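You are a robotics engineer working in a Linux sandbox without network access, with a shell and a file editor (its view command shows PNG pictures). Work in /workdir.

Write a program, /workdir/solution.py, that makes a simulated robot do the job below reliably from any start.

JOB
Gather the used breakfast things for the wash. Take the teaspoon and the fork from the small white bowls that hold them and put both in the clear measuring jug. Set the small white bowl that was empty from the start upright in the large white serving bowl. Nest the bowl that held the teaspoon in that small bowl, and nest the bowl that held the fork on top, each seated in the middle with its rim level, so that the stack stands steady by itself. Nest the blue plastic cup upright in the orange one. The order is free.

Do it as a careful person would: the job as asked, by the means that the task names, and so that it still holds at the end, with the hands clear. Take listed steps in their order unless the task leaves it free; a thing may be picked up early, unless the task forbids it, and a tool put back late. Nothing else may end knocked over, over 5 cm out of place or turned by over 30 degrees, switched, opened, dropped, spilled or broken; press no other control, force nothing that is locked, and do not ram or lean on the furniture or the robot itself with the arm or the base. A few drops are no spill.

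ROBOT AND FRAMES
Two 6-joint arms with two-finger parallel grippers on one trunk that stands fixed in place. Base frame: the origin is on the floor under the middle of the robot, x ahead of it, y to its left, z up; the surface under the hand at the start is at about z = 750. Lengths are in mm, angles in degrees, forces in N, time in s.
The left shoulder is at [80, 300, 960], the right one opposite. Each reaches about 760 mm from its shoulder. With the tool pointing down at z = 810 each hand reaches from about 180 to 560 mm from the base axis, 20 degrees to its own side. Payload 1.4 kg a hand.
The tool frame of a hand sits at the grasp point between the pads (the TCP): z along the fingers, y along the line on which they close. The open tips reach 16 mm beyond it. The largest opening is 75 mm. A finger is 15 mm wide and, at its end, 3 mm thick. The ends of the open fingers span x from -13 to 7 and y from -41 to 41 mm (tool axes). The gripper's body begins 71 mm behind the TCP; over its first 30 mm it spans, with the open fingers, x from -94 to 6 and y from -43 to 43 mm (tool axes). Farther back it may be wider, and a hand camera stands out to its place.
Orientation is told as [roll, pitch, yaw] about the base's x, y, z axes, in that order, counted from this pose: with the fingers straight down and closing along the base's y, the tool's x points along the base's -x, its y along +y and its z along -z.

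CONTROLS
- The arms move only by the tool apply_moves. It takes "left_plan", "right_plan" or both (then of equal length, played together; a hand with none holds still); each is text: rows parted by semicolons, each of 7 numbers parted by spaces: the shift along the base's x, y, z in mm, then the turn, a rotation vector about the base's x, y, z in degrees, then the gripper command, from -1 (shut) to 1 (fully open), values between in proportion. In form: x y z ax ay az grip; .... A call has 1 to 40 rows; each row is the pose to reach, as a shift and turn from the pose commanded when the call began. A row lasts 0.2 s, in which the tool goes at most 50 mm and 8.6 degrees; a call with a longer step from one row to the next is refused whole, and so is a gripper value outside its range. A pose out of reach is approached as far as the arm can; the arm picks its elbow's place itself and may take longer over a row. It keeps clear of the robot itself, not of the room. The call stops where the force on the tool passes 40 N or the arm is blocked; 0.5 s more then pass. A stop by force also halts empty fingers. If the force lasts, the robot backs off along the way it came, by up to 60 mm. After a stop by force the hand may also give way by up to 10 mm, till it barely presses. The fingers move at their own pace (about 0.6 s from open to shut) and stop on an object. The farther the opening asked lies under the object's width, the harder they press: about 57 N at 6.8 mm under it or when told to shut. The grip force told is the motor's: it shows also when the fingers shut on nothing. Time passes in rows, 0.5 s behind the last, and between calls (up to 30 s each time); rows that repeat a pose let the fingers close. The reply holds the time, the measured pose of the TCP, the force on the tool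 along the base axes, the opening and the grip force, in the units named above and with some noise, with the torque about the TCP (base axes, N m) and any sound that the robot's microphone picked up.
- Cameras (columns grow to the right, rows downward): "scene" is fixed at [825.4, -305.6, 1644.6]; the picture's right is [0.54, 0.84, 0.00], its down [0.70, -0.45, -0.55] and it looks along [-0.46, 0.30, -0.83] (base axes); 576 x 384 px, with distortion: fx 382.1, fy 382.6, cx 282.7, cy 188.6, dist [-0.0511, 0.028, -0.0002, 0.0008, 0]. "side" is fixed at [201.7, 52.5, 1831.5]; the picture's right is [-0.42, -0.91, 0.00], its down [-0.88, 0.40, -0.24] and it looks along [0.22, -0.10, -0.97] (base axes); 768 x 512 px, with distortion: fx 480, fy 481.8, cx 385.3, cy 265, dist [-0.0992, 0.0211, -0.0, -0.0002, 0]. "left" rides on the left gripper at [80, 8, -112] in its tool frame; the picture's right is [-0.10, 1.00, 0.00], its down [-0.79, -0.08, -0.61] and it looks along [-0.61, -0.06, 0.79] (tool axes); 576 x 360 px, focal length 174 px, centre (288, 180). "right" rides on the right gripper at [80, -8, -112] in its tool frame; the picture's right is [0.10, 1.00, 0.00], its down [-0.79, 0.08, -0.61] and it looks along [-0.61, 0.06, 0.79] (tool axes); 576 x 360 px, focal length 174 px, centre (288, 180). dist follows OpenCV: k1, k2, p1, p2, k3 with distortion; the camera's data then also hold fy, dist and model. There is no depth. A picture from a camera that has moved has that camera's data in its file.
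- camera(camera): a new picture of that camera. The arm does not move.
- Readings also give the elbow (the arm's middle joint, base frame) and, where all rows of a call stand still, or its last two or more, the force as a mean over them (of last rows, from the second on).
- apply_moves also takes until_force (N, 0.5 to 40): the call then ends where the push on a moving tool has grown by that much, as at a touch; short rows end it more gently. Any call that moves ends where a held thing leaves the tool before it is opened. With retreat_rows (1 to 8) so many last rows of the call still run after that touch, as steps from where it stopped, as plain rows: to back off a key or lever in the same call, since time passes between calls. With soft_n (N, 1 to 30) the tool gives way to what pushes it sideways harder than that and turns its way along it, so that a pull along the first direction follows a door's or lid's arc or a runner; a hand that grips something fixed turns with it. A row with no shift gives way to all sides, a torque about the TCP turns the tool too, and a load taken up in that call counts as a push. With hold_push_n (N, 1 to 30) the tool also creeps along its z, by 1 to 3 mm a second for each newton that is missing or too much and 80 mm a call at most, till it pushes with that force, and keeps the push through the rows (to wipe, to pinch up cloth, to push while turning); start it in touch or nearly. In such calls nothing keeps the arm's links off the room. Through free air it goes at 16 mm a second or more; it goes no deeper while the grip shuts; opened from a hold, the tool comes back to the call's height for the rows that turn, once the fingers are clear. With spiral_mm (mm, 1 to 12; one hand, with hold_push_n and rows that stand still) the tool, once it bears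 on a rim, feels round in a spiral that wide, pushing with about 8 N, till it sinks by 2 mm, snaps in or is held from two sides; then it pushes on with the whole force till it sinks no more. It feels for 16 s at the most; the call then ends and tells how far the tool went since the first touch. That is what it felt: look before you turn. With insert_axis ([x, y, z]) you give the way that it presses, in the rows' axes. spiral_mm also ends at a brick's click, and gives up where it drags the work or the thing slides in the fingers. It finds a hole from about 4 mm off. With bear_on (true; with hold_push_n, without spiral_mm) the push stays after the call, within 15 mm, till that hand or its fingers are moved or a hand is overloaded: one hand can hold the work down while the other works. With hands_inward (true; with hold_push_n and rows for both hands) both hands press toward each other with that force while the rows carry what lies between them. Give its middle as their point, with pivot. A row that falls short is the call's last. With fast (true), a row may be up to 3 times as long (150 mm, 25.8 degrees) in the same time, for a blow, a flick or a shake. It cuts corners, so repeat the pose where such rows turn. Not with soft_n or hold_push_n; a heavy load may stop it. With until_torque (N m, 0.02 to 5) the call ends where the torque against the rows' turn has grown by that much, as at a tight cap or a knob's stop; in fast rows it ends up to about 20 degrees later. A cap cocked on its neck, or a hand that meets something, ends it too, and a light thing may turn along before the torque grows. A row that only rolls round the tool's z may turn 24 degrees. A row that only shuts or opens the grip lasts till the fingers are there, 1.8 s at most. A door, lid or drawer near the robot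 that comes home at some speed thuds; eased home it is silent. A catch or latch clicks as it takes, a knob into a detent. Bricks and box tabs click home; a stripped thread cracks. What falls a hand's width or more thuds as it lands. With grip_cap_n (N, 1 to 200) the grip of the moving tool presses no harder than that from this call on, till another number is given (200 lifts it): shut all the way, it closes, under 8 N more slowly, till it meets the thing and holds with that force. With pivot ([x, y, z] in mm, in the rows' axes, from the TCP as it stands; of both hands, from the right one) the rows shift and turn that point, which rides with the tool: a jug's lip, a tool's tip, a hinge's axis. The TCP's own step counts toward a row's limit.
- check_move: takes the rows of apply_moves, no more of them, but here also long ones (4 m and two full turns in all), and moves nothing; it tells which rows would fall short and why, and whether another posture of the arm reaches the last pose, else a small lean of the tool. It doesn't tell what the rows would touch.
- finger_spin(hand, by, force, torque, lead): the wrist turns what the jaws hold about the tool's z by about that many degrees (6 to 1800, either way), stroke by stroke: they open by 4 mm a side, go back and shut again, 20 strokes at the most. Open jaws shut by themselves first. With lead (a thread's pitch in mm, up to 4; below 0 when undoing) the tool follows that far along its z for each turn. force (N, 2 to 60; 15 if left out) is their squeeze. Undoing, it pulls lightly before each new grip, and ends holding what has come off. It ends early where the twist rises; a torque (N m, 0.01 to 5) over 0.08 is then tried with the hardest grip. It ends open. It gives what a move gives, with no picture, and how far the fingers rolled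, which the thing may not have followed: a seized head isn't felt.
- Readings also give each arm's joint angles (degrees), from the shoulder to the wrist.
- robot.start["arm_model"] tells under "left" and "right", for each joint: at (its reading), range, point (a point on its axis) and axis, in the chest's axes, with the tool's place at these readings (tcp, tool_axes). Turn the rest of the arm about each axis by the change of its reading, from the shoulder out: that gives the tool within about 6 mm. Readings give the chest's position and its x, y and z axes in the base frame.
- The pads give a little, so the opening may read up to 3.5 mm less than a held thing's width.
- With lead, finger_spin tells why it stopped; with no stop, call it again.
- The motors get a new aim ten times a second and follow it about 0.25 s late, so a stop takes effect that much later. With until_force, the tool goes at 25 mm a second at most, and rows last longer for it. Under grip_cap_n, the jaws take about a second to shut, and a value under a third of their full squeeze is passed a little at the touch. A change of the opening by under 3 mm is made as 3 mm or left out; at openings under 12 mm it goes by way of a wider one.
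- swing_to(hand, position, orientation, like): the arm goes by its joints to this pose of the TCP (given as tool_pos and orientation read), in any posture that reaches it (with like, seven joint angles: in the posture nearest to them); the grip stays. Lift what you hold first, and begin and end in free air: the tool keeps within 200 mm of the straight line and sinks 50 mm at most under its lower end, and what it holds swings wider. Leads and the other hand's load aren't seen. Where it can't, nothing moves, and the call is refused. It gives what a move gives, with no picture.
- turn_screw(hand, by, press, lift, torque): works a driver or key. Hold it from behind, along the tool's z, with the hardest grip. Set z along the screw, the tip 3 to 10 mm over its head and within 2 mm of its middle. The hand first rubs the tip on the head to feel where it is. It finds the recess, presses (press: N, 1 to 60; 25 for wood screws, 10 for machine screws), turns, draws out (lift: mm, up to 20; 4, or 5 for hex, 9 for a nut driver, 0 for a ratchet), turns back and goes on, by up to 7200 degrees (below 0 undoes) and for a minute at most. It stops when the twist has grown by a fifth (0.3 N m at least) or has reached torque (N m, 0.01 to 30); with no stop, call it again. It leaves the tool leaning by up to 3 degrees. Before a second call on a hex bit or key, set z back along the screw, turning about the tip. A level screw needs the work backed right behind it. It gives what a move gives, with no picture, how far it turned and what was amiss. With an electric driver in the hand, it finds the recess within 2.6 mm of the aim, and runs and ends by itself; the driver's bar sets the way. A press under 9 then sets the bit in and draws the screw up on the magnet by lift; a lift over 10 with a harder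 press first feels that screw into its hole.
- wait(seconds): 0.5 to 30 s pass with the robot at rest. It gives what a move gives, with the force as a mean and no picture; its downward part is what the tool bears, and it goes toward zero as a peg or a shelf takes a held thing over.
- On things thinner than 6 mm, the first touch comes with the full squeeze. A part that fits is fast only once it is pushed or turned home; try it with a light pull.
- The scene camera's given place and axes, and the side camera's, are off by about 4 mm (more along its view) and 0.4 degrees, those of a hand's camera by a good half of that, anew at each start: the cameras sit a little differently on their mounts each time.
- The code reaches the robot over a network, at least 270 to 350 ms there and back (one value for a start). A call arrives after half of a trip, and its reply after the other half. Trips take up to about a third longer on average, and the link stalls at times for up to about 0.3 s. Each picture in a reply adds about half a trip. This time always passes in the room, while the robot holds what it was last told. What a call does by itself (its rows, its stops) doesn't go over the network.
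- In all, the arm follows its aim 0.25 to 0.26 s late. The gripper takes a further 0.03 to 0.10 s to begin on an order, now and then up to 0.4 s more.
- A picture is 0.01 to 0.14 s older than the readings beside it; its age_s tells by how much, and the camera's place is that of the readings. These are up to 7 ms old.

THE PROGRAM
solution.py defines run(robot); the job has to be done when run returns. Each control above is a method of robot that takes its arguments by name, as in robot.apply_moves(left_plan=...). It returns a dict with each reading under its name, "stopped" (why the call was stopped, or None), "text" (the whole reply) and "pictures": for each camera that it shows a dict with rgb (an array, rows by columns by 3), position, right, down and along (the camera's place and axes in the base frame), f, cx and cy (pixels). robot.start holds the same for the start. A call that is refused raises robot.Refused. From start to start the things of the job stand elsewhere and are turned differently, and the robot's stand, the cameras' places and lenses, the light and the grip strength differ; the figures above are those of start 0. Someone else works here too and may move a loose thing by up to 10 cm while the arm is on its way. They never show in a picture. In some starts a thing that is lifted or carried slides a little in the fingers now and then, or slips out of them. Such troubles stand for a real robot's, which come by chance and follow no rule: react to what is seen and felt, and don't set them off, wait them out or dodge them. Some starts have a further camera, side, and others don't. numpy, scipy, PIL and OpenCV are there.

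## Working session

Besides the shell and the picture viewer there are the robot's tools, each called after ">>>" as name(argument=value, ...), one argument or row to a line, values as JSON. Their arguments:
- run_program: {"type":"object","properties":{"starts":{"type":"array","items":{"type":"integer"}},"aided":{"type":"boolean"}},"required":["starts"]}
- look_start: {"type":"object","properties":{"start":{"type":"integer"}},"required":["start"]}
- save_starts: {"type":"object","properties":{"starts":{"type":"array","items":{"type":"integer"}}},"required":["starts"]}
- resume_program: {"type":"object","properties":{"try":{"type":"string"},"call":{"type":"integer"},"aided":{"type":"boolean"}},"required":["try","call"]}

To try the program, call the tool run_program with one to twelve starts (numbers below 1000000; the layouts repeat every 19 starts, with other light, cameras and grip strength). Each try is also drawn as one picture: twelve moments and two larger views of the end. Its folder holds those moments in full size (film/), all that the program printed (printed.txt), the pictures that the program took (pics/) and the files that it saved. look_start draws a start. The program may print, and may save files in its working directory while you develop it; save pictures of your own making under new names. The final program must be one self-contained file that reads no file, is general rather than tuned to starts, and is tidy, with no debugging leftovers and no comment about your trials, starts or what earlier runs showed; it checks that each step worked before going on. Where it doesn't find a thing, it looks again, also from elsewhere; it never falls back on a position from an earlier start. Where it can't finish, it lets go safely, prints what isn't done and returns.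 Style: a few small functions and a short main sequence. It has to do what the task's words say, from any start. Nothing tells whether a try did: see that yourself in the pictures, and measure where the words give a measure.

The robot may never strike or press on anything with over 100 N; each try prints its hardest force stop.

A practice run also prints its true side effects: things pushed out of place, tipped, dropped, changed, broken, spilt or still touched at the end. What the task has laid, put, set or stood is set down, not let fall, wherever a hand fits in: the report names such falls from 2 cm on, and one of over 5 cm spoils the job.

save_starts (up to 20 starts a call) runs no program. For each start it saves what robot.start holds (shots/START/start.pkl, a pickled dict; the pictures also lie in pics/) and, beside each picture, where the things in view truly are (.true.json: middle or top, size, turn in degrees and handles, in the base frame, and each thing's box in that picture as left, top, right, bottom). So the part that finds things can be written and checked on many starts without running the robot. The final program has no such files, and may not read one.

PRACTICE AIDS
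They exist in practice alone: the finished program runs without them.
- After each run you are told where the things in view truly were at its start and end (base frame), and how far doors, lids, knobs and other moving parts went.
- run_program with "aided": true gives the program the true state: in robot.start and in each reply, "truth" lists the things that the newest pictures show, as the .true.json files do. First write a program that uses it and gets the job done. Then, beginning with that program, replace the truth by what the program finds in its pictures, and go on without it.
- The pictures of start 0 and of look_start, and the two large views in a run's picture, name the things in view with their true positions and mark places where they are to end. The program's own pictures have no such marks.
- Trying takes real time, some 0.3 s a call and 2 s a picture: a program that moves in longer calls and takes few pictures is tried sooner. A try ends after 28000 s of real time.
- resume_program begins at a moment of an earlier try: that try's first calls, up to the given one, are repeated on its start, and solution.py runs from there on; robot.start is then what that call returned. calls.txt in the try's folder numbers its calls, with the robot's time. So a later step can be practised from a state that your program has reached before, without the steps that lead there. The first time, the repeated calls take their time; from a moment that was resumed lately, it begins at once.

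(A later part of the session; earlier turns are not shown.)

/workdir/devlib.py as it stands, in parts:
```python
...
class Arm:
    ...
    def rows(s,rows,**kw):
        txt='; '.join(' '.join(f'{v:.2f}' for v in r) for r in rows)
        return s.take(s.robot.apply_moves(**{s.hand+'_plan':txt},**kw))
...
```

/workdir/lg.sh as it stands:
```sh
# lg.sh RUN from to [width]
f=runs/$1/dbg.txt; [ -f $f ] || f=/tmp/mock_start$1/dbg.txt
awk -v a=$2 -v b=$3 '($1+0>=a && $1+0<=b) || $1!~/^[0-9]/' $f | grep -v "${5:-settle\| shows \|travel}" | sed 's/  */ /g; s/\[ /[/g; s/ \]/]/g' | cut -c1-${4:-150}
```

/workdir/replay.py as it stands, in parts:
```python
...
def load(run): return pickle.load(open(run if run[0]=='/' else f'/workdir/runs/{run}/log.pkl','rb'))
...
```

>>> run_program(
  starts=[2,3,7,9,13,17],
  aided=true,
)

```text
start 2: the program ran to its end; ended at 654 s after 350 calls; force stops 0; side effects: none; picture: runs/024_start2/film.png
truly, at the start (base frame, mm): teaspoon middle [380.0, 29.0, 814.0], turned -90.0 degrees; measuring jug middle [578.0, -59.0, 822.0], turned 95.0 degrees; fork middle [400.0, -180.0, 828.0], turned -90.0 degrees; cereal bowl middle [380.0, 240.0, 784.0], turned -90.0 degrees; serving bowl middle [600.0, 250.0, 800.0], turned -90.0 degrees; cereal bowl middle [380.0, 30.0, 784.0], turned -90.0 degrees; cereal bowl top [380.0, 240.0, 758.0], turned -90.0 degrees; cereal bowl middle [400.0, -180.0, 784.0], turned -90.0 degrees; bowl top [380.0, 30.0, 758.0], turned -90.0 degrees; plastic cup middle [591.0, -304.0, 800.0], turned 90.0 degrees; plastic beaker top [645.0, -205.0, 754.0], turned -168.0 degrees; plastic cup middle [645.0, -205.0, 800.0], turned -168.0 degrees; tumbler middle [610.0, -475.0, 796.0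], turned -90.0 degrees; tumbler middle [622.0, -568.0, 796.0], turned -90.0 degrees; microfibre cloth middle [715.0, 64.0, 768.0], its own corners [[606.0, 96.0, 755.0], [715.0, 60.0, 753.0], [763.0, 23.0, 753.0], [717.0, 60.0, 791.0]], 31% lying open
truly, at the end (base frame, mm): teaspoon middle [574.0, -83.0, 806.0], turned 129.0 degrees; measuring jug middle [578.0, -59.0, 822.0], turned 95.0 degrees; fork middle [591.0, -73.0, 836.0], turned -162.0 degrees; cereal bowl middle [392.0, 285.0, 784.0], turned -93.0 degrees; serving bowl middle [600.0, 250.0, 800.0], turned -90.0 degrees; cereal bowl middle [380.0, 40.0, 784.0], turned -96.0 degrees; cereal bowl top [392.0, 285.0, 758.0], turned -93.0 degrees; cereal bowl middle [400.0, -180.0, 784.0], turned -90.0 degrees; bowl top [380.0, 40.0, 758.0], turned -96.0 degrees; plastic cup middle [591.0, -304.0, 800.0], turned 90.0 degrees; plastic beaker top [645.0, -205.0, 754.0], turned -168.0 degrees
calls 350 BAD 3 stops 0 | 69  fork is not in the fingers 185  teaspoon is not in the fingers 223  hand does not get to the teaspoon 250  teaspoon is not where it was 274  teaspoon is not where it was

start 3: the program ran to its end; ended at 837 s after 520 calls; force stops 0; side effects: none; picture: runs/024_start3/film.png
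truly, at the start (base frame, mm): teaspoon middle [380.0, 29.0, 814.0], turned -90.0 degrees; measuring jug middle [560.0, -45.0, 822.0], turned -90.0 degrees; fork middle [400.0, -180.0, 828.0], turned -90.0 degrees; cereal bowl middle [380.0, 240.0, 784.0], turned -90.0 degrees; serving bowl middle [600.0, 250.0, 800.0], turned -90.0 degrees; cereal bowl middle [380.0, 30.0, 784.0], turned -90.0 degrees; cereal bowl top [380.0, 240.0, 758.0], turned -90.0 degrees; cereal bowl middle [400.0, -180.0, 784.0], turned -90.0 degrees; bowl top [380.0, 30.0, 758.0], turned -90.0 degrees; plastic cup middle [538.0, -295.0, 800.0], turned 132.0 degrees; plastic beaker top [661.0, -255.0, 754.0], turned 92.0 degrees; plastic cup middle [661.0, -255.0, 800.0], turned 92.0 degrees; tumbler middle [610.0, -475.0, 796.0], turned -90.0 degrees; tumbler middle [622.0, -568.0, 796.0], turned -90.0 degrees; microfibre cloth middle [715.0, 64.0, 768.0], its own corners [[606.0, 96.0, 755.0], [715.0, 60.0, 753.0], [763.0, 23.0, 753.0], [717.0, 60.0, 791.0]], 31% lying open
truly, at the end (base frame, mm): teaspoon middle [562.0, -28.0, 805.0], turned -154.0 degrees; measuring jug middle [560.0, -45.0, 822.0], turned -90.0 degrees; fork middle [383.0, -353.0, 761.0], turned -71.0 degrees; cereal bowl middle [380.0, 240.0, 784.0], turned -90.0 degrees; serving bowl middle [600.0, 250.0, 800.0], turned -90.0 degrees; cereal bowl middle [375.0, 26.0, 784.0], turned -88.0 degrees; cereal bowl top [380.0, 240.0, 758.0], turned -90.0 degrees; cereal bowl middle [405.0, -123.0, 784.0], turned -82.0 degrees; bowl top [375.0, 26.0, 758.0], turned -88.0 degrees; plastic cup middle [538.0, -295.0, 800.0], turned 132.0 degrees; plastic beaker top [661.0, -255.0, 754.0], turned 92.0 degrees
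Not done: the fork into the jug.
Not done: the fork's bowl into the teaspoon's bowl.
calls 520 BAD 0 stops 0 | 72  fork is not in the fingers 137  fork does not go down into the jug 186  fork does not go down into the jug 232  fork does not go down into the jug 278  fork does not go down into the jug 325  fork does not go down into the jug 371  fork does not go down in

start 7: the program ran to its end; ended at 596 s after 313 calls; force stops 0; side effects: none; picture: runs/024_start7/film.png
truly, at the start (base frame, mm): teaspoon middle [380.0, 79.0, 814.0], turned -90.0 degrees; measuring jug middle [560.0, 5.0, 822.0], turned -90.0 degrees; fork middle [400.0, -130.0, 828.0], turned -90.0 degrees; cereal bowl middle [380.0, 290.0, 784.0], turned -90.0 degrees; serving bowl middle [600.0, 300.0, 800.0], turned -90.0 degrees; cereal bowl middle [380.0, 80.0, 784.0], turned -90.0 degrees; cereal bowl top [380.0, 290.0, 758.0], turned -90.0 degrees; cereal bowl middle [400.0, -130.0, 784.0], turned -90.0 degrees; bowl top [380.0, 80.0, 758.0], turned -90.0 degrees; plastic cup middle [541.0, -255.0, 800.0], turned -136.0 degrees; plastic beaker top [657.0, -161.0, 754.0], turned 110.0 degrees; tumbler middle [610.0, -425.0, 796.0], turned -90.0 degrees; plastic cup middle [657.0, -161.0, 800.0], turned 110.0 degrees; tumbler middle [622.0, -518.0, 796.0], turned -90.0 degrees; microfibre cloth middle [715.0, 114.0, 768.0], its own corners [[606.0, 146.0, 755.0], [715.0, 110.0, 753.0], [763.0, 73.0, 753.0], [717.0, 110.0, 791.0]], 31% lying open
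truly, at the end (base frame, mm): teaspoon middle [558.0, 13.0, 806.0], turned 137.0 degrees; measuring jug middle [560.0, 5.0, 822.0], turned -90.0 degrees; fork middle [570.0, 26.0, 835.0], turned -145.0 degrees; cereal bowl middle [381.0, 290.0, 784.0], turned -92.0 degrees; serving bowl middle [600.0, 300.0, 800.0], turned -90.0 degrees; cereal bowl middle [379.0, 79.0, 784.0], turned -92.0 degrees; cereal bowl top [381.0, 290.0, 758.0], turned -92.0 degrees; cereal bowl middle [400.0, -130.0, 784.0], turned -90.0 degrees; bowl top [379.0, 79.0, 758.0], turned -92.0 degrees; plastic cup middle [541.0, -255.0, 800.0], turned -136.0 degrees; plastic beaker top [657.0, -161.0, 754.0], turned 110.0 degrees; tumbler middle [610.0, -425.0, 796.0], turned -90.0 degrees
calls 313 BAD 0 stops 1 | 70  fork is not in the fingers 189  teaspoon is not in the fingers 224  teaspoon is not in the fingers

start 9: the program ran to its end; ended at 678 s after 377 calls; force stops 0; side effects: none; picture: runs/024_start9/film.png
truly, at the start (base frame, mm): teaspoon middle [430.0, 79.0, 814.0], turned -90.0 degrees; measuring jug middle [591.0, 50.0, 822.0], turned 89.0 degrees; fork middle [450.0, -130.0, 828.0], turned -90.0 degrees; cereal bowl middle [430.0, 290.0, 784.0], turned -90.0 degrees; serving bowl middle [650.0, 300.0, 800.0], turned -90.0 degrees; cereal bowl middle [430.0, 80.0, 784.0], turned -90.0 degrees; cereal bowl top [430.0, 290.0, 758.0], turned -90.0 degrees; cereal bowl middle [450.0, -130.0, 784.0], turned -90.0 degrees; bowl top [430.0, 80.0, 758.0], turned -90.0 degrees; plastic cup middle [570.0, -291.0, 800.0], turned 28.0 degrees; plastic beaker top [711.0, -192.0, 754.0], turned -87.0 degrees; tumbler middle [660.0, -425.0, 796.0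], turned -90.0 degrees; plastic cup middle [711.0, -192.0, 800.0], turned -87.0 degrees; tumbler middle [672.0, -518.0, 796.0], turned -90.0 degrees; microfibre cloth middle [765.0, 114.0, 768.0], its own corners [[656.0, 146.0, 755.0], [765.0, 110.0, 753.0], [813.0, 73.0, 753.0], [767.0, 110.0, 791.0]], 31% lying open
truly, at the end (base frame, mm): teaspoon middle [589.0, 27.0, 806.0], turned 142.0 degrees; measuring jug middle [591.0, 50.0, 822.0], turned 89.0 degrees; fork middle [613.0, 24.0, 839.0], turned -155.0 degrees; cereal bowl middle [436.0, 292.0, 784.0], turned -101.0 degrees; serving bowl middle [650.0, 300.0, 800.0], turned -90.0 degrees; cereal bowl middle [425.0, 69.0, 784.0], turned -108.0 degrees; cereal bowl top [436.0, 292.0, 758.0], turned -101.0 degrees; cereal bowl middle [453.0, -122.0, 784.0], turned -94.0 degrees; bowl top [425.0, 69.0, 758.0], turned -108.0 degrees; plastic cup middle [570.0, -291.0, 800.0], turned 28.0 degrees; plastic beaker top [711.0, -192.0, 754.0], turned -87.0 degrees
calls 377 BAD 0 stops 0 | 73  fork is not in the fingers 112  hand does not get to the fork 218  hand does not get to the teaspoon 231  teaspoon is not where it was 271  teaspoon is not in the fingers

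start 13: the program ran to its end; ended at 773 s after 435 calls; force stops 3, the hardest at 44 N; side effects: plastic beaker tipped; plastic beaker was pushed out of place; picture: runs/024_start13/film.png
truly, at the start (base frame, mm): teaspoon middle [330.0, -71.0, 814.0], turned -90.0 degrees; measuring jug middle [494.0, -94.0, 822.0], turned 80.0 degrees; fork middle [350.0, -280.0, 828.0], turned -90.0 degrees; cereal bowl middle [330.0, 140.0, 784.0], turned -90.0 degrees; serving bowl middle [550.0, 150.0, 800.0], turned -90.0 degrees; cereal bowl middle [330.0, -70.0, 784.0], turned -90.0 degrees; cereal bowl top [330.0, 140.0, 758.0], turned -90.0 degrees; cereal bowl middle [350.0, -280.0, 784.0], turned -90.0 degrees; bowl top [330.0, -70.0, 758.0], turned -90.0 degrees; plastic cup middle [581.0, -390.0, 800.0], turned -116.0 degrees; plastic beaker top [498.0, -270.0, 754.0], turned 40.0 degrees; plastic cup middle [498.0, -270.0, 800.0], turned 40.0 degrees; tumbler middle [560.0, -575.0, 796.0], turned -90.0 degrees; hanging loop middle [704.0, -104.0, 753.0]; microfibre cloth middle [665.0, -36.0, 768.0], its own corners [[556.0, -4.0, 755.0], [665.0, -40.0, 753.0], [713.0, -77.0, 753.0], [667.0, -40.0, 791.0]], 31% lying open; tumbler middle [572.0, -668.0, 796.0], turned -90.0 degrees
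truly, at the end (base frame, mm): teaspoon middle [488.0, -99.0, 806.0], turned -142.0 degrees; measuring jug middle [495.0, -94.0, 822.0], turned 81.0 degrees; fork middle [506.0, -105.0, 836.0], turned -138.0 degrees; cereal bowl middle [330.0, 140.0, 784.0], turned -90.0 degrees; serving bowl middle [550.0, 150.0, 800.0], turned -90.0 degrees; cereal bowl middle [332.0, -71.0, 784.0], turned -91.0 degrees; cereal bowl top [330.0, 140.0, 758.0], turned -90.0 degrees; cereal bowl middle [302.0, -276.0, 784.0], turned -96.0 degrees; bowl top [332.0, -71.0, 758.0], turned -91.0 degrees; plastic cup middle [581.0, -390.0, 800.0], turned -116.0 degrees; plastic beaker top [611.0, -272.0, 779.0], turned 66.0 degrees; plastic cup middle [567.0, -258.0, 782.0], turned 66.0 degrees
Not done: the fork into the jug.
Not done: the fork's bowl into the teaspoon's bowl.
calls 435 BAD 1 stops 3 | 69  fork is not in the fingers 97 TROUBLE stopped in row 5 (right hand): the fo 116 TROUBLE stopped in row 2 (right hand): the f 135 TROUBLE stopped in row 4 (right hand): the f 165  hand does not get to the fork 197  hand does not get to the fork 312  hand do

start 17: the program ran to its end; ended at 291 s after 176 calls; force stops 0; side effects: none; picture: runs/024_start17/film.png
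truly, at the start (base frame, mm): teaspoon middle [430.0, -21.0, 814.0], turned -90.0 degrees; measuring jug middle [644.0, -113.0, 822.0], turned -10.0 degrees; fork middle [450.0, -230.0, 828.0], turned -90.0 degrees; cereal bowl middle [430.0, 190.0, 784.0], turned -90.0 degrees; serving bowl middle [650.0, 200.0, 800.0], turned -90.0 degrees; cereal bowl middle [430.0, -20.0, 784.0], turned -90.0 degrees; cereal bowl top [430.0, 190.0, 758.0], turned -90.0 degrees; cereal bowl middle [450.0, -230.0, 784.0], turned -90.0 degrees; bowl top [430.0, -20.0, 758.0], turned -90.0 degrees; plastic cup middle [620.0, -382.0, 800.0], turned 42.0 degrees; plastic beaker top [713.0, -256.0, 754.0], turned 170.0 degrees; plastic cup middle [713.0, -256.0, 800.0], turned 170.0 degrees; tumbler middle [660.0, -525.0, 796.0], turned -90.0 degrees; tumbler middle [672.0, -618.0, 796.0], turned -90.0 degrees
truly, at the end (base frame, mm): teaspoon middle [632.0, -117.0, 806.0], turned -149.0 degrees; measuring jug middle [641.0, -114.0, 822.0], turned -5.0 degrees; fork middle [635.0, -102.0, 836.0], turned -156.0 degrees; cereal bowl middle [430.0, 190.0, 784.0], turned -90.0 degrees; serving bowl middle [650.0, 200.0, 800.0], turned -90.0 degrees; cereal bowl middle [425.0, -19.0, 784.0], turned -100.0 degrees; cereal bowl top [430.0, 190.0, 758.0], turned -90.0 degrees; cereal bowl middle [450.0, -230.0, 784.0], turned -90.0 degrees; bowl top [425.0, -19.0, 758.0], turned -100.0 degrees; plastic cup middle [620.0, -382.0, 800.0], turned 42.0 degrees; plastic beaker top [713.0, -256.0, 754.0], turned 170.0 degrees
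calls 176 BAD 0 stops 0 |
```

```bash
cd /workdir; cat > lc.sh <<'E'
# lc.sh RUN from to [maxchars] [extra exclude]: compact log
./lg.sh $1 $2 $3 170 "settle\| shows \|travel\|closely\|state\|STEP\|look sc\|moving${5:+\|$5}" | sed 's/ d \[[^]]*\]//; s/ s[ci] [0-9.]*//g; s/look \([a-z]\)[a-z]* \[[^]]*\]/\1/; s/ teaspoon / /; s/track fork/track/; s/\(off [0-9.-]* \[[^]]*\]\) \[.*/\1/; s/\([0-9][0-9][0-9]\)\.[0-9]*/\1/g; s/  */ /g; s/TROUBLE the/!!/' | grep -v "^[0-9]* [lr] o [0-9.]* [0-9.]*$" | tr '\n' ';' | cut -c1-${4:-1800}; echo
E
chmod +x lc.sh; ./lc.sh 024_start3 60 190 2200; echo; ./lc.sh 024_start2 176 290 2400
```

```text
68 SABOTAGE fork -20 -150 -45 20;72 !! fork is not in the fingers;79 T fork[393,-341,761] y-69 t0 z750 cerea[399,-167,784] y-80 t0 z750;88 faces fork 0.48 [379 -299 753] 0.47 [379 -300 752];94 faces fork 0.45 [379 -300 755] 0.43 [378 -298 750];94 grip right -17.0 [-0.7 0. 4.9] 8.0;97 track 0.55 [379 -301 754] [0.7 -1. -0.5] 1.24;100 track 0.56 [380 -301 755] [0.6 0. 0.5] 0.79;103 T cerea[399,-170,787] y-79 t6 z746;103 track 0.57 [379 -298 753] [-1.2 3.6 -1.5] 2.7;106 T cerea[398,-162,797] y-76 t32 z720;106 track 0.55 [379 -296 754] [-0.4 1.6 0.9] 0.52;109 T cerea[400,-158,796] y-78 t28 z725;109 track 0.59 [379 -297 755] [0.3 -0.5 0.7] 0.97;111 at [2.9 -3.1 1.7];116 seat 316 0.48;119 T fork[587,-22,1005] y-128 t81 z906 cerea[402,-132,784] y-81 t0 z750;122 swing fork 0.37 8.0;125 T fork[577,-25,1008] y-148 t76 z911;126 T fork[577,-25,1009] y-148 t76 z911;127 off 144 [0.3 -8.9 2.3];130 T fork[577,-6,999] y-146 t78 z901;132 off 144 [-2.6 11.8 -7.8];135 T fork[576,-35,1023] y-150 t76 z925;136 T fork[576,-35,1023] y-150 t77 z925;137 off 144 [-1.6 -18.6 16.5];137 !! fork does not go down into the jug;140 T fork[235,-336,1057] y-157 t45 z981;143 found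 fork's bowl 0.77 [402 -132 817] [399 -176 817];148 T fork[255,-370,1008] y-154 t35 z943;148 seat 316 2.6;153 T fork[606,-6,1018] y-136 t82 z919;156 swing fork 0.39 1.13;159 T fork[558,-38,978] y-154 t72 z882;161 off 144 [-16.7 -17.6 -28.2];164 T fork[604,-4,1045] y-131 t85 z946;166 off 144 [19.3 15.6 39.4];169 T fork[551,-37,972] y-156 t70 z876;171 off 144 [-21.7 -15.1 -34.4];174 T fork[591,-12,956] y-142 t80 z858;176 off 96.0 [11.6 10.2 -1.6];179 T fork[563,-31,953] y-156 t74 z856;181 off 96.0 [-11. -10.5 -4.7];184 T fork[601,-5,997] y-130 t85 z898;186 off 96.0 [17.8 15.9 39.2];186 !! fork does not go down into the jug;


181 SABOTAGE 0 0 30 0;185 !! is not in the fingers;192 T teasp[383,28,813] y-85 t11 z798 cerea[382,31,784] y-86 t0 z750;200 faces 0.51 [381 68.1 803] 0.46 [381 68.6 804];206 faces 0.52 [381 67.5 802] 0.48 [381 68. 805];206 grip left -63.4 [6. 0. 6.] 24.0;209 track 0.51 [381 68.4 804] [0.6 1. 1.5] 4.9;212 track 0.52 [381 67.9 801] [-0.1 -0.5 -2.8] 4.0;215 track 0.53 [381 66.6 800] [0. -1.3 -1.4] 4.4;218 T teasp[381,31,814] y-90 t11 z797 cerea[380,33,785] y-92 t1 z748;218 track 0.45 [384 66.3 793] [3. -0.3 -7.] 8.6;221 T teasp[379,31,813] y-94 t6 z799 cerea[380,233,790] y-88 t11 z740 cerea[378,34,784] y-95 t0 z750;221 track 0.50 [385 69.5 798] [0.9 3.3 5.3] 6.1;223 at [1.5 8.5 -18.6];223 !! hand does not get to the teaspoon;230 T teasp[380,31,812] y-92 t11 z797 cerea[392,285,784] y-93 t0 z750 cerea[379,34,784] y-93 t0 z750;232 found empty bowl 0.76 [394 280 817] [380 235 817];235 grip left -42.2 [-0.7 0. 5.] 8.0;238 track 0.55 [384 69.9 800] [-1. 0.3 2.] 6.2;241 track 0.54 [384 71. 799] [0.4 1.1 -1.1] 4.7;244 track 0.55 [384 70.4 799] [-0.1 -0.6 0.2] 3.8;247 T teasp[379,33,813] y-95 t11 z796 cerea[379,35,785] y-96 t1 z749;247 track 0.51 [385 67.6 790] [1.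 -2.8 -9.4] 11.1;250 T teasp[384,55,821] y-94 t25 z784 cerea[381,48,794] y-96 t20 z733;250 look le BAD [387 70.1 791] o 26.0 0.40;250 !! is not where it was;257 T teasp[379,32,812] y-94 t11 z797 cerea[379,35,784] y-95 t0 z750;259 grip left -52.9 [-0.7 0. 5.] 8.0;262 track 0.54 [385 70.8 797] [-0.4 3.2 7.6] 4.1;265 track 0.54 [385 71.5 800] [-0.1 0.7 2.7] 3.4;268 track 0.56 [385 71.4 798] [-0.1 -0.1 -2.5] 4.3;271 T teasp[379,34,813] y-97 t12 z796 cerea[378,37,785] y-98 t1 z749;271 track 0.52 [386 67.5 791] [1.1 -3.9 -6.9] 10.2;274 T teasp[383,54,821] y-96 t25 z785 cerea[381,48,793] y-98 t18 z734;274 look le BAD [386 70.8 792] o 25.8 0.45;274 !! is not where it was;281 T teasp[378,33,812] y-97 t11 z796 cerea[378,36,784] y-97 t0 z750;283 grip left -49.6 [-0.7 0. 5.] 8.0;286 track 0.60 [384 71.7 798] [-2.2 4.2 7.3] 7.3;289 track 0.59 [384 72.4 800] [0.7 0.7 1.7] 7.0;
```

```bash
cd /workdir; cat > mv.py <<'E'
import sys,replay as R,numpy as np
L=R.load(sys.argv[1])
for c,k,r in L['moves']:
    if int(sys.argv[2])<=c<=int(sys.argv[3]):
        a=[x for x in k if x.endswith('_plan')][0][:-5]; rows=k[a+'_plan'].split(';')
        f=lambda v,n=0:' '.join(f'{float(x):.{n}f}' for x in v)
        print(c,a[0],len(rows),'cmd',f(rows[-1].split()[:6],1),'| p',f(r[a+'_tool_pos']),'| q',f(np.delete(r[a+'_joint angles'],2),1),'| F',f(r[a+'_ft_force']),(r['stopped'] or '')[:30])
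E
python3 mv.py 024_start3 150 184; echo; python3 mv.py 024_start2 213 223
```

```text
150 l 1 cmd 0.0 0.0 0.0 0.0 0.0 0.0 | p 279 358 1063 | q -22.7 -18.3 101.4 77.0 69.1 -42.1 | F -1 -1 -2 
151 r 20 cmd 319.2 363.0 37.2 20.1 -45.7 -0.7 | p 601 1 1068 | q 30.2 29.4 76.9 0.4 95.1 3.5 | F -6 -5 -1 
152 r 1 cmd 0.0 0.0 0.0 0.0 0.0 0.0 | p 601 1 1068 | q 30.2 29.4 76.9 0.4 95.1 3.5 | F -5 -4 -2 
157 r 8 cmd -41.7 -38.3 -39.1 -1.9 10.7 1.1 | p 562 -32 1027 | q 27.6 23.0 87.4 6.1 89.8 5.3 | F 5 4 0 
158 r 1 cmd 0.0 0.0 0.0 0.0 0.0 0.0 | p 562 -33 1027 | q 27.6 23.0 87.4 6.1 89.8 5.3 | F 4 2 0 
162 r 9 cmd 33.8 36.3 61.8 3.7 -13.4 1.1 | p 596 0 1094 | q 29.4 26.6 78.0 -1.4 91.6 3.3 | F 2 1 2 
163 r 1 cmd 0.0 0.0 0.0 0.0 0.0 0.0 | p 597 0 1095 | q 29.4 26.6 78.0 -1.7 91.6 3.3 | F -1 -2 1 
167 r 10 cmd -40.1 -34.3 -67.9 -3.6 15.0 -0.3 | p 557 -31 1022 | q 27.6 22.9 87.8 7.1 88.8 5.6 | F 5 2 1 
168 r 1 cmd 0.0 0.0 0.0 0.0 0.0 0.0 | p 557 -31 1021 | q 27.6 22.9 87.9 7.1 88.8 5.6 | F 5 3 1 
172 r 6 cmd 32.0 29.3 -25.0 1.2 -9.9 0.2 | p 587 -6 1006 | q 29.4 28.7 90.9 -11.4 91.5 3.4 | F 0 0 2 
173 r 1 cmd 0.0 0.0 0.0 0.0 0.0 0.0 | p 587 -6 1006 | q 29.4 28.7 90.9 -11.4 91.6 3.4 | F 0 -1 2 
177 r 4 cmd -21.9 -24.6 8.5 0.5 6.0 0.0 | p 566 -27 1003 | q 27.5 24.4 93.0 -3.1 88.7 5.5 | F -0 -0 -2 
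178 r 1 cmd 0.0 0.0 0.0 0.0 0.0 0.0 | p 566 -27 1003 | q 27.5 24.3 93.0 -3.1 88.7 5.5 | F 2 2 -1 
182 r 7 cmd 31.1 30.4 38.9 2.1 -11.4 -0.0 | p 593 -1 1046 | q 29.5 27.1 88.5 -12.4 91.6 3.4 | F -8 -5 -2 
183 r 1 cmd 0.0 0.0 0.0 0.0 0.0 0.0 | p 593 -0 1047 | q 29.6 27.1 88.3 -12.6 91.7 3.2 | F -2 -3 0 

213 l 3 cmd -0.2 -2.0 -29.5 1.9 -0.5 -1.0 | p 382 65 829 | q 19.8 27.0 118.9 23.6 62.6 115.5 | F 1 0 1 
214 l 1 cmd 0.0 0.0 0.0 0.0 0.0 0.0 | p 382 65 829 | q 19.8 27.0 118.9 23.6 62.6 115.5 | F -0 1 1 
216 l 2 cmd 1.2 1.4 -18.4 -1.1 0.3 0.0 | p 389 63 821 | q 19.4 29.2 119.0 19.7 61.3 114.7 | F -3 1 6 
217 l 1 cmd 0.0 0.0 0.0 0.0 0.0 0.0 | p 389 63 821 | q 19.4 29.2 119.0 19.7 61.3 114.7 | F -3 1 6 
219 l 3 cmd -0.9 3.4 -14.5 -3.2 1.1 -4.1 | p 388 52 824 | q 18.3 33.1 116.3 19.8 53.3 110.2 | F -4 -3 11 
220 l 1 cmd 0.0 0.0 0.0 0.0 0.0 0.0 | p 388 52 824 | q 18.3 33.1 116.3 19.8 53.3 110.2 | F -4 -3 11 
222 l 3 cmd -2.1 21.5 -18.7 7.3 -0.6 -1.3 | p 387 80 788 | q 17.0 35.6 116.2 21.6 62.4 105.8 | F 1 -3 3 
223 l 1 cmd 0.0 0.0 0.0 0.0 0.0 0.0 | p 387 80 788 | q 17.0 35.6 116.2 21.7 62.4 105.8 | F -0 -3 4 
```

```bash
cd /workdir; cat sab.py; cat wrap.py; wc -l prog.py; ls
```

```text
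SKIP=["empty bowl","teaspoon's bowl","fork's bowl","blue cup"]
SAB={2:[('fork',0,0,30,0),('teaspoon',0,0,30,0)],
     3:[('fork',-20,-150,-45,20),('teaspoon',120,60,-40,-20)],
     7:[('fork',0,25,45,0),('teaspoon',0,15,45,10)],
     9:[('fork',0,-30,40,0),('teaspoon',0,-20,40,0)],
     13:[('fork',60,-20,35,0),('teaspoon',-60,0,35,0)],
     17:[]}
# dev wrapper: logging around prog.py
import pickle, traceback, sys, time, copy
import numpy as np, cv2
import prog as P
np.set_printoptions(precision=1,suppress=True,linewidth=250,legacy='1.25')
OUT=open('dbg.txt','w',buffering=1); ITEMS=[]; MOVES=[]; G=dict(calls=0,truth=[],last={},all={})
def fmt(a): return (f'{a:.2f}' if abs(a)<2 else f'{a:.1f}') if isinstance(a,float) else '['+' '.join(fmt(x) for x in a)+']' if isinstance(a,(list,tuple)) else str(a)
def say(*a): print(G['calls'],*[fmt(x) for x in a],file=OUT)
P.trace=say
NAMES=('teaspoon','fork','cereal bowl','serving bowl','plastic cup','measuring jug')
class Spy:
    def __init__(s,robot,side): 
        s.r=robot; s.start=dict(robot.start); s.Refused=robot.Refused
        s.start['pictures']={k:v for k,v in robot.start['pictures'].items() if side or k!='side'}
        s.start.pop('truth',None)
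    def __getattr__(s,n):
        def f(**k):
            r=getattr(s.r,n)(**k); G['calls']+=1
            if n=='apply_moves': MOVES.append((G['calls'],k,{a:b for a,b in r.items() if a not in('pictures','truth')}))
            if r.get('stopped'): say('STOP',r['stopped'][:150])
            for line in r['text'].split('\n'):
                if 'sound' in line or 'heard' in line or 'short' in line: say('TEXT',line[:200])
            if n=='camera':
                G['pic']=dict(r['pictures'][k['camera']]); G['pic']['rgb']=cv2.imencode('.png',np.asarray(G['pic']['rgb']),[cv2.IMWRITE_PNG_COMPRESSION,1])[1]; G['truth']=[t for t in r.get('truth') or [] if 'centre' in t and t['name'] in NAMES]
                ch=[t for t in G['truth'] if (t['name'],tuple(t['centre']),t['tilt']) not in G['last']]
                for t in ch: G['last'][(t['name'],tuple(t['centre']),t['tilt'])]=1
                if ch: say('      T',*[f"{t['name'][:5]}{[int(x) for x in t['centre']]} y{t['yaw']:.0f} t{t['tilt']} z{int(t['foot_top_z'][0])}".replace(', ',',') for t in ch])
            return r
        return f
def things(w):
    if 'list' not in G: G['list']=w.vessels+w.cutlery
    return G['list']
def snap(w):
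    T=things(w); ix=lambda t: None if t is None else T.index(t)
    return dict(state=w.state(),cov=w.cov.astype(np.float32),arms=[(a.q,a.opening,a.seen_at) for a in w.arms],
        things=[(t.laid,t.arm and w.arms.index(t.arm),ix(t.inside),getattr(t,'seat',None),t.lost) for t in T])
def run(robot,main=None,side=None):
    import os
    if side is None: side=int(os.getcwd().split('start')[-1])%3==0
    spy=Spy(robot,side); pic=P.World.picture; look=P.World.look
    def pic2(w,mount):
        v=pic(w,mount); things(w); G['world']=w
        v.item=dict(cam=mount.name,pic=G['pic'],truth=G['truth'],call=G['calls']); return v
    def look2(w,*mounts):
        before=snap(w); p0=[a.pose()[0] for a in w.arms]; views=look(w,*mounts)
        ITEMS.append(dict(call=G['calls'],before=before,after=snap(w),views=[v.item for v in views]))
        out=[]
        for v in views:
            a=v.mount; out+=[a.name[:2]+('' if v.good else ' BAD')]
            if a in w.arms and len(views)<4 and a is mounts[0]: out+=[a.pose()[0],'d',a.pose()[0]-p0[w.arms.index(a)],'o',a.opening]
            out+=[f"{v.share(w.standing()):.2f}"]+[f"h{v.share([t]):.2f}" for t in w.vessels if t.arm]
        say('   look',*out)
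        return views
    P.World.picture=pic2; P.World.look=look2
    sabotage(int(os.getcwd().split('start')[-1]))
    t0=time.process_time()
    try: (main or P.run)(spy)
    except Exception: say(traceback.format_exc()[-1500:]); print('EXCEPTION',traceback.format_exc()[-200:])
    import resource; say('cpu',time.process_time()-t0,'MB',resource.getrusage(0).ru_maxrss//1000)
    summary(spy)
    pickle.dump(dict(start=robot.start,items=ITEMS,moves=MOVES,side=side),open('log.pkl','wb'))

def summary(spy):
    out=open('dbg.txt').read()
    print('calls',G['calls'],'BAD',out.count('BAD'),'stops',out.count('STOP'),'|',' '.join(l.replace('TROUBLE the','')[:48] for l in out.split('\n') if 'TROUBLE' in l)[:260])

def sabotage(start):
    """sab.py: SAB={start:[(name,dx,dy,dz,yaw)], STOP={start:name}}: let the thing fall after it was taken"""
    import sab
    todo=list(sab.SAB.get(start,[])); take=P.take; bring=P.bring
    def take2(w,thing,target):
        take(w,thing,target); ev=next((e for e in todo if e[0]==thing.name),None)
        if ev:
            todo.remove(ev); a=thing.arm; p,ax=P.tool_pose(thing.hold(),*thing.home); ax=P.about(P.UP,float(ev[4]))@ax
            a.line(p+[ev[1],ev[2],90],ax); a.line(p+ev[1:4],ax); say('SABOTAGE',*ev); a.jaws(22); a.line(a.pose()[0]+30*P.UP); a.jaws(0)
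    def bring2(w,thing,target):
        if thing.name in sab.SKIP: return True
        return bring(w,thing,target)
    P.take=take2; P.bring=bring2
1144 prog.py
__pycache__
a.txt
an1.pkl
an1.py
an10.py
an11.py
an12.py
an13.py
an14.py
an15.py
an16.py
an17.py
an18.py
an19.py
an2.pkl
an2.py
an20.py
an21.py
an22.py
an23.py
an24.py
an25.py
an26.py
an27.py
an28.py
an3.py
an4.py
an5.py
an6.py
an7.py
an8.py
an9.pkl
an9.py
an9.txt
b.txt
core.py
crop.py
dev.py
devlib.py
held.py
kin.py
last.sh
lay.py
lc.sh
lg.sh
mock.py
mont.py
mv.py
pics
prog.py
prog_lower.py
prog_v1.py
prog_v2.py
prog_v3.py
prog_v4.py
replay.py
replay_old.py
runs
sab.py
see.py
shots
show.py
slide.py
solution.py
start0
truth_all.txt
v1.py
vis0.py
vis1.py
viz
wrap.py
```

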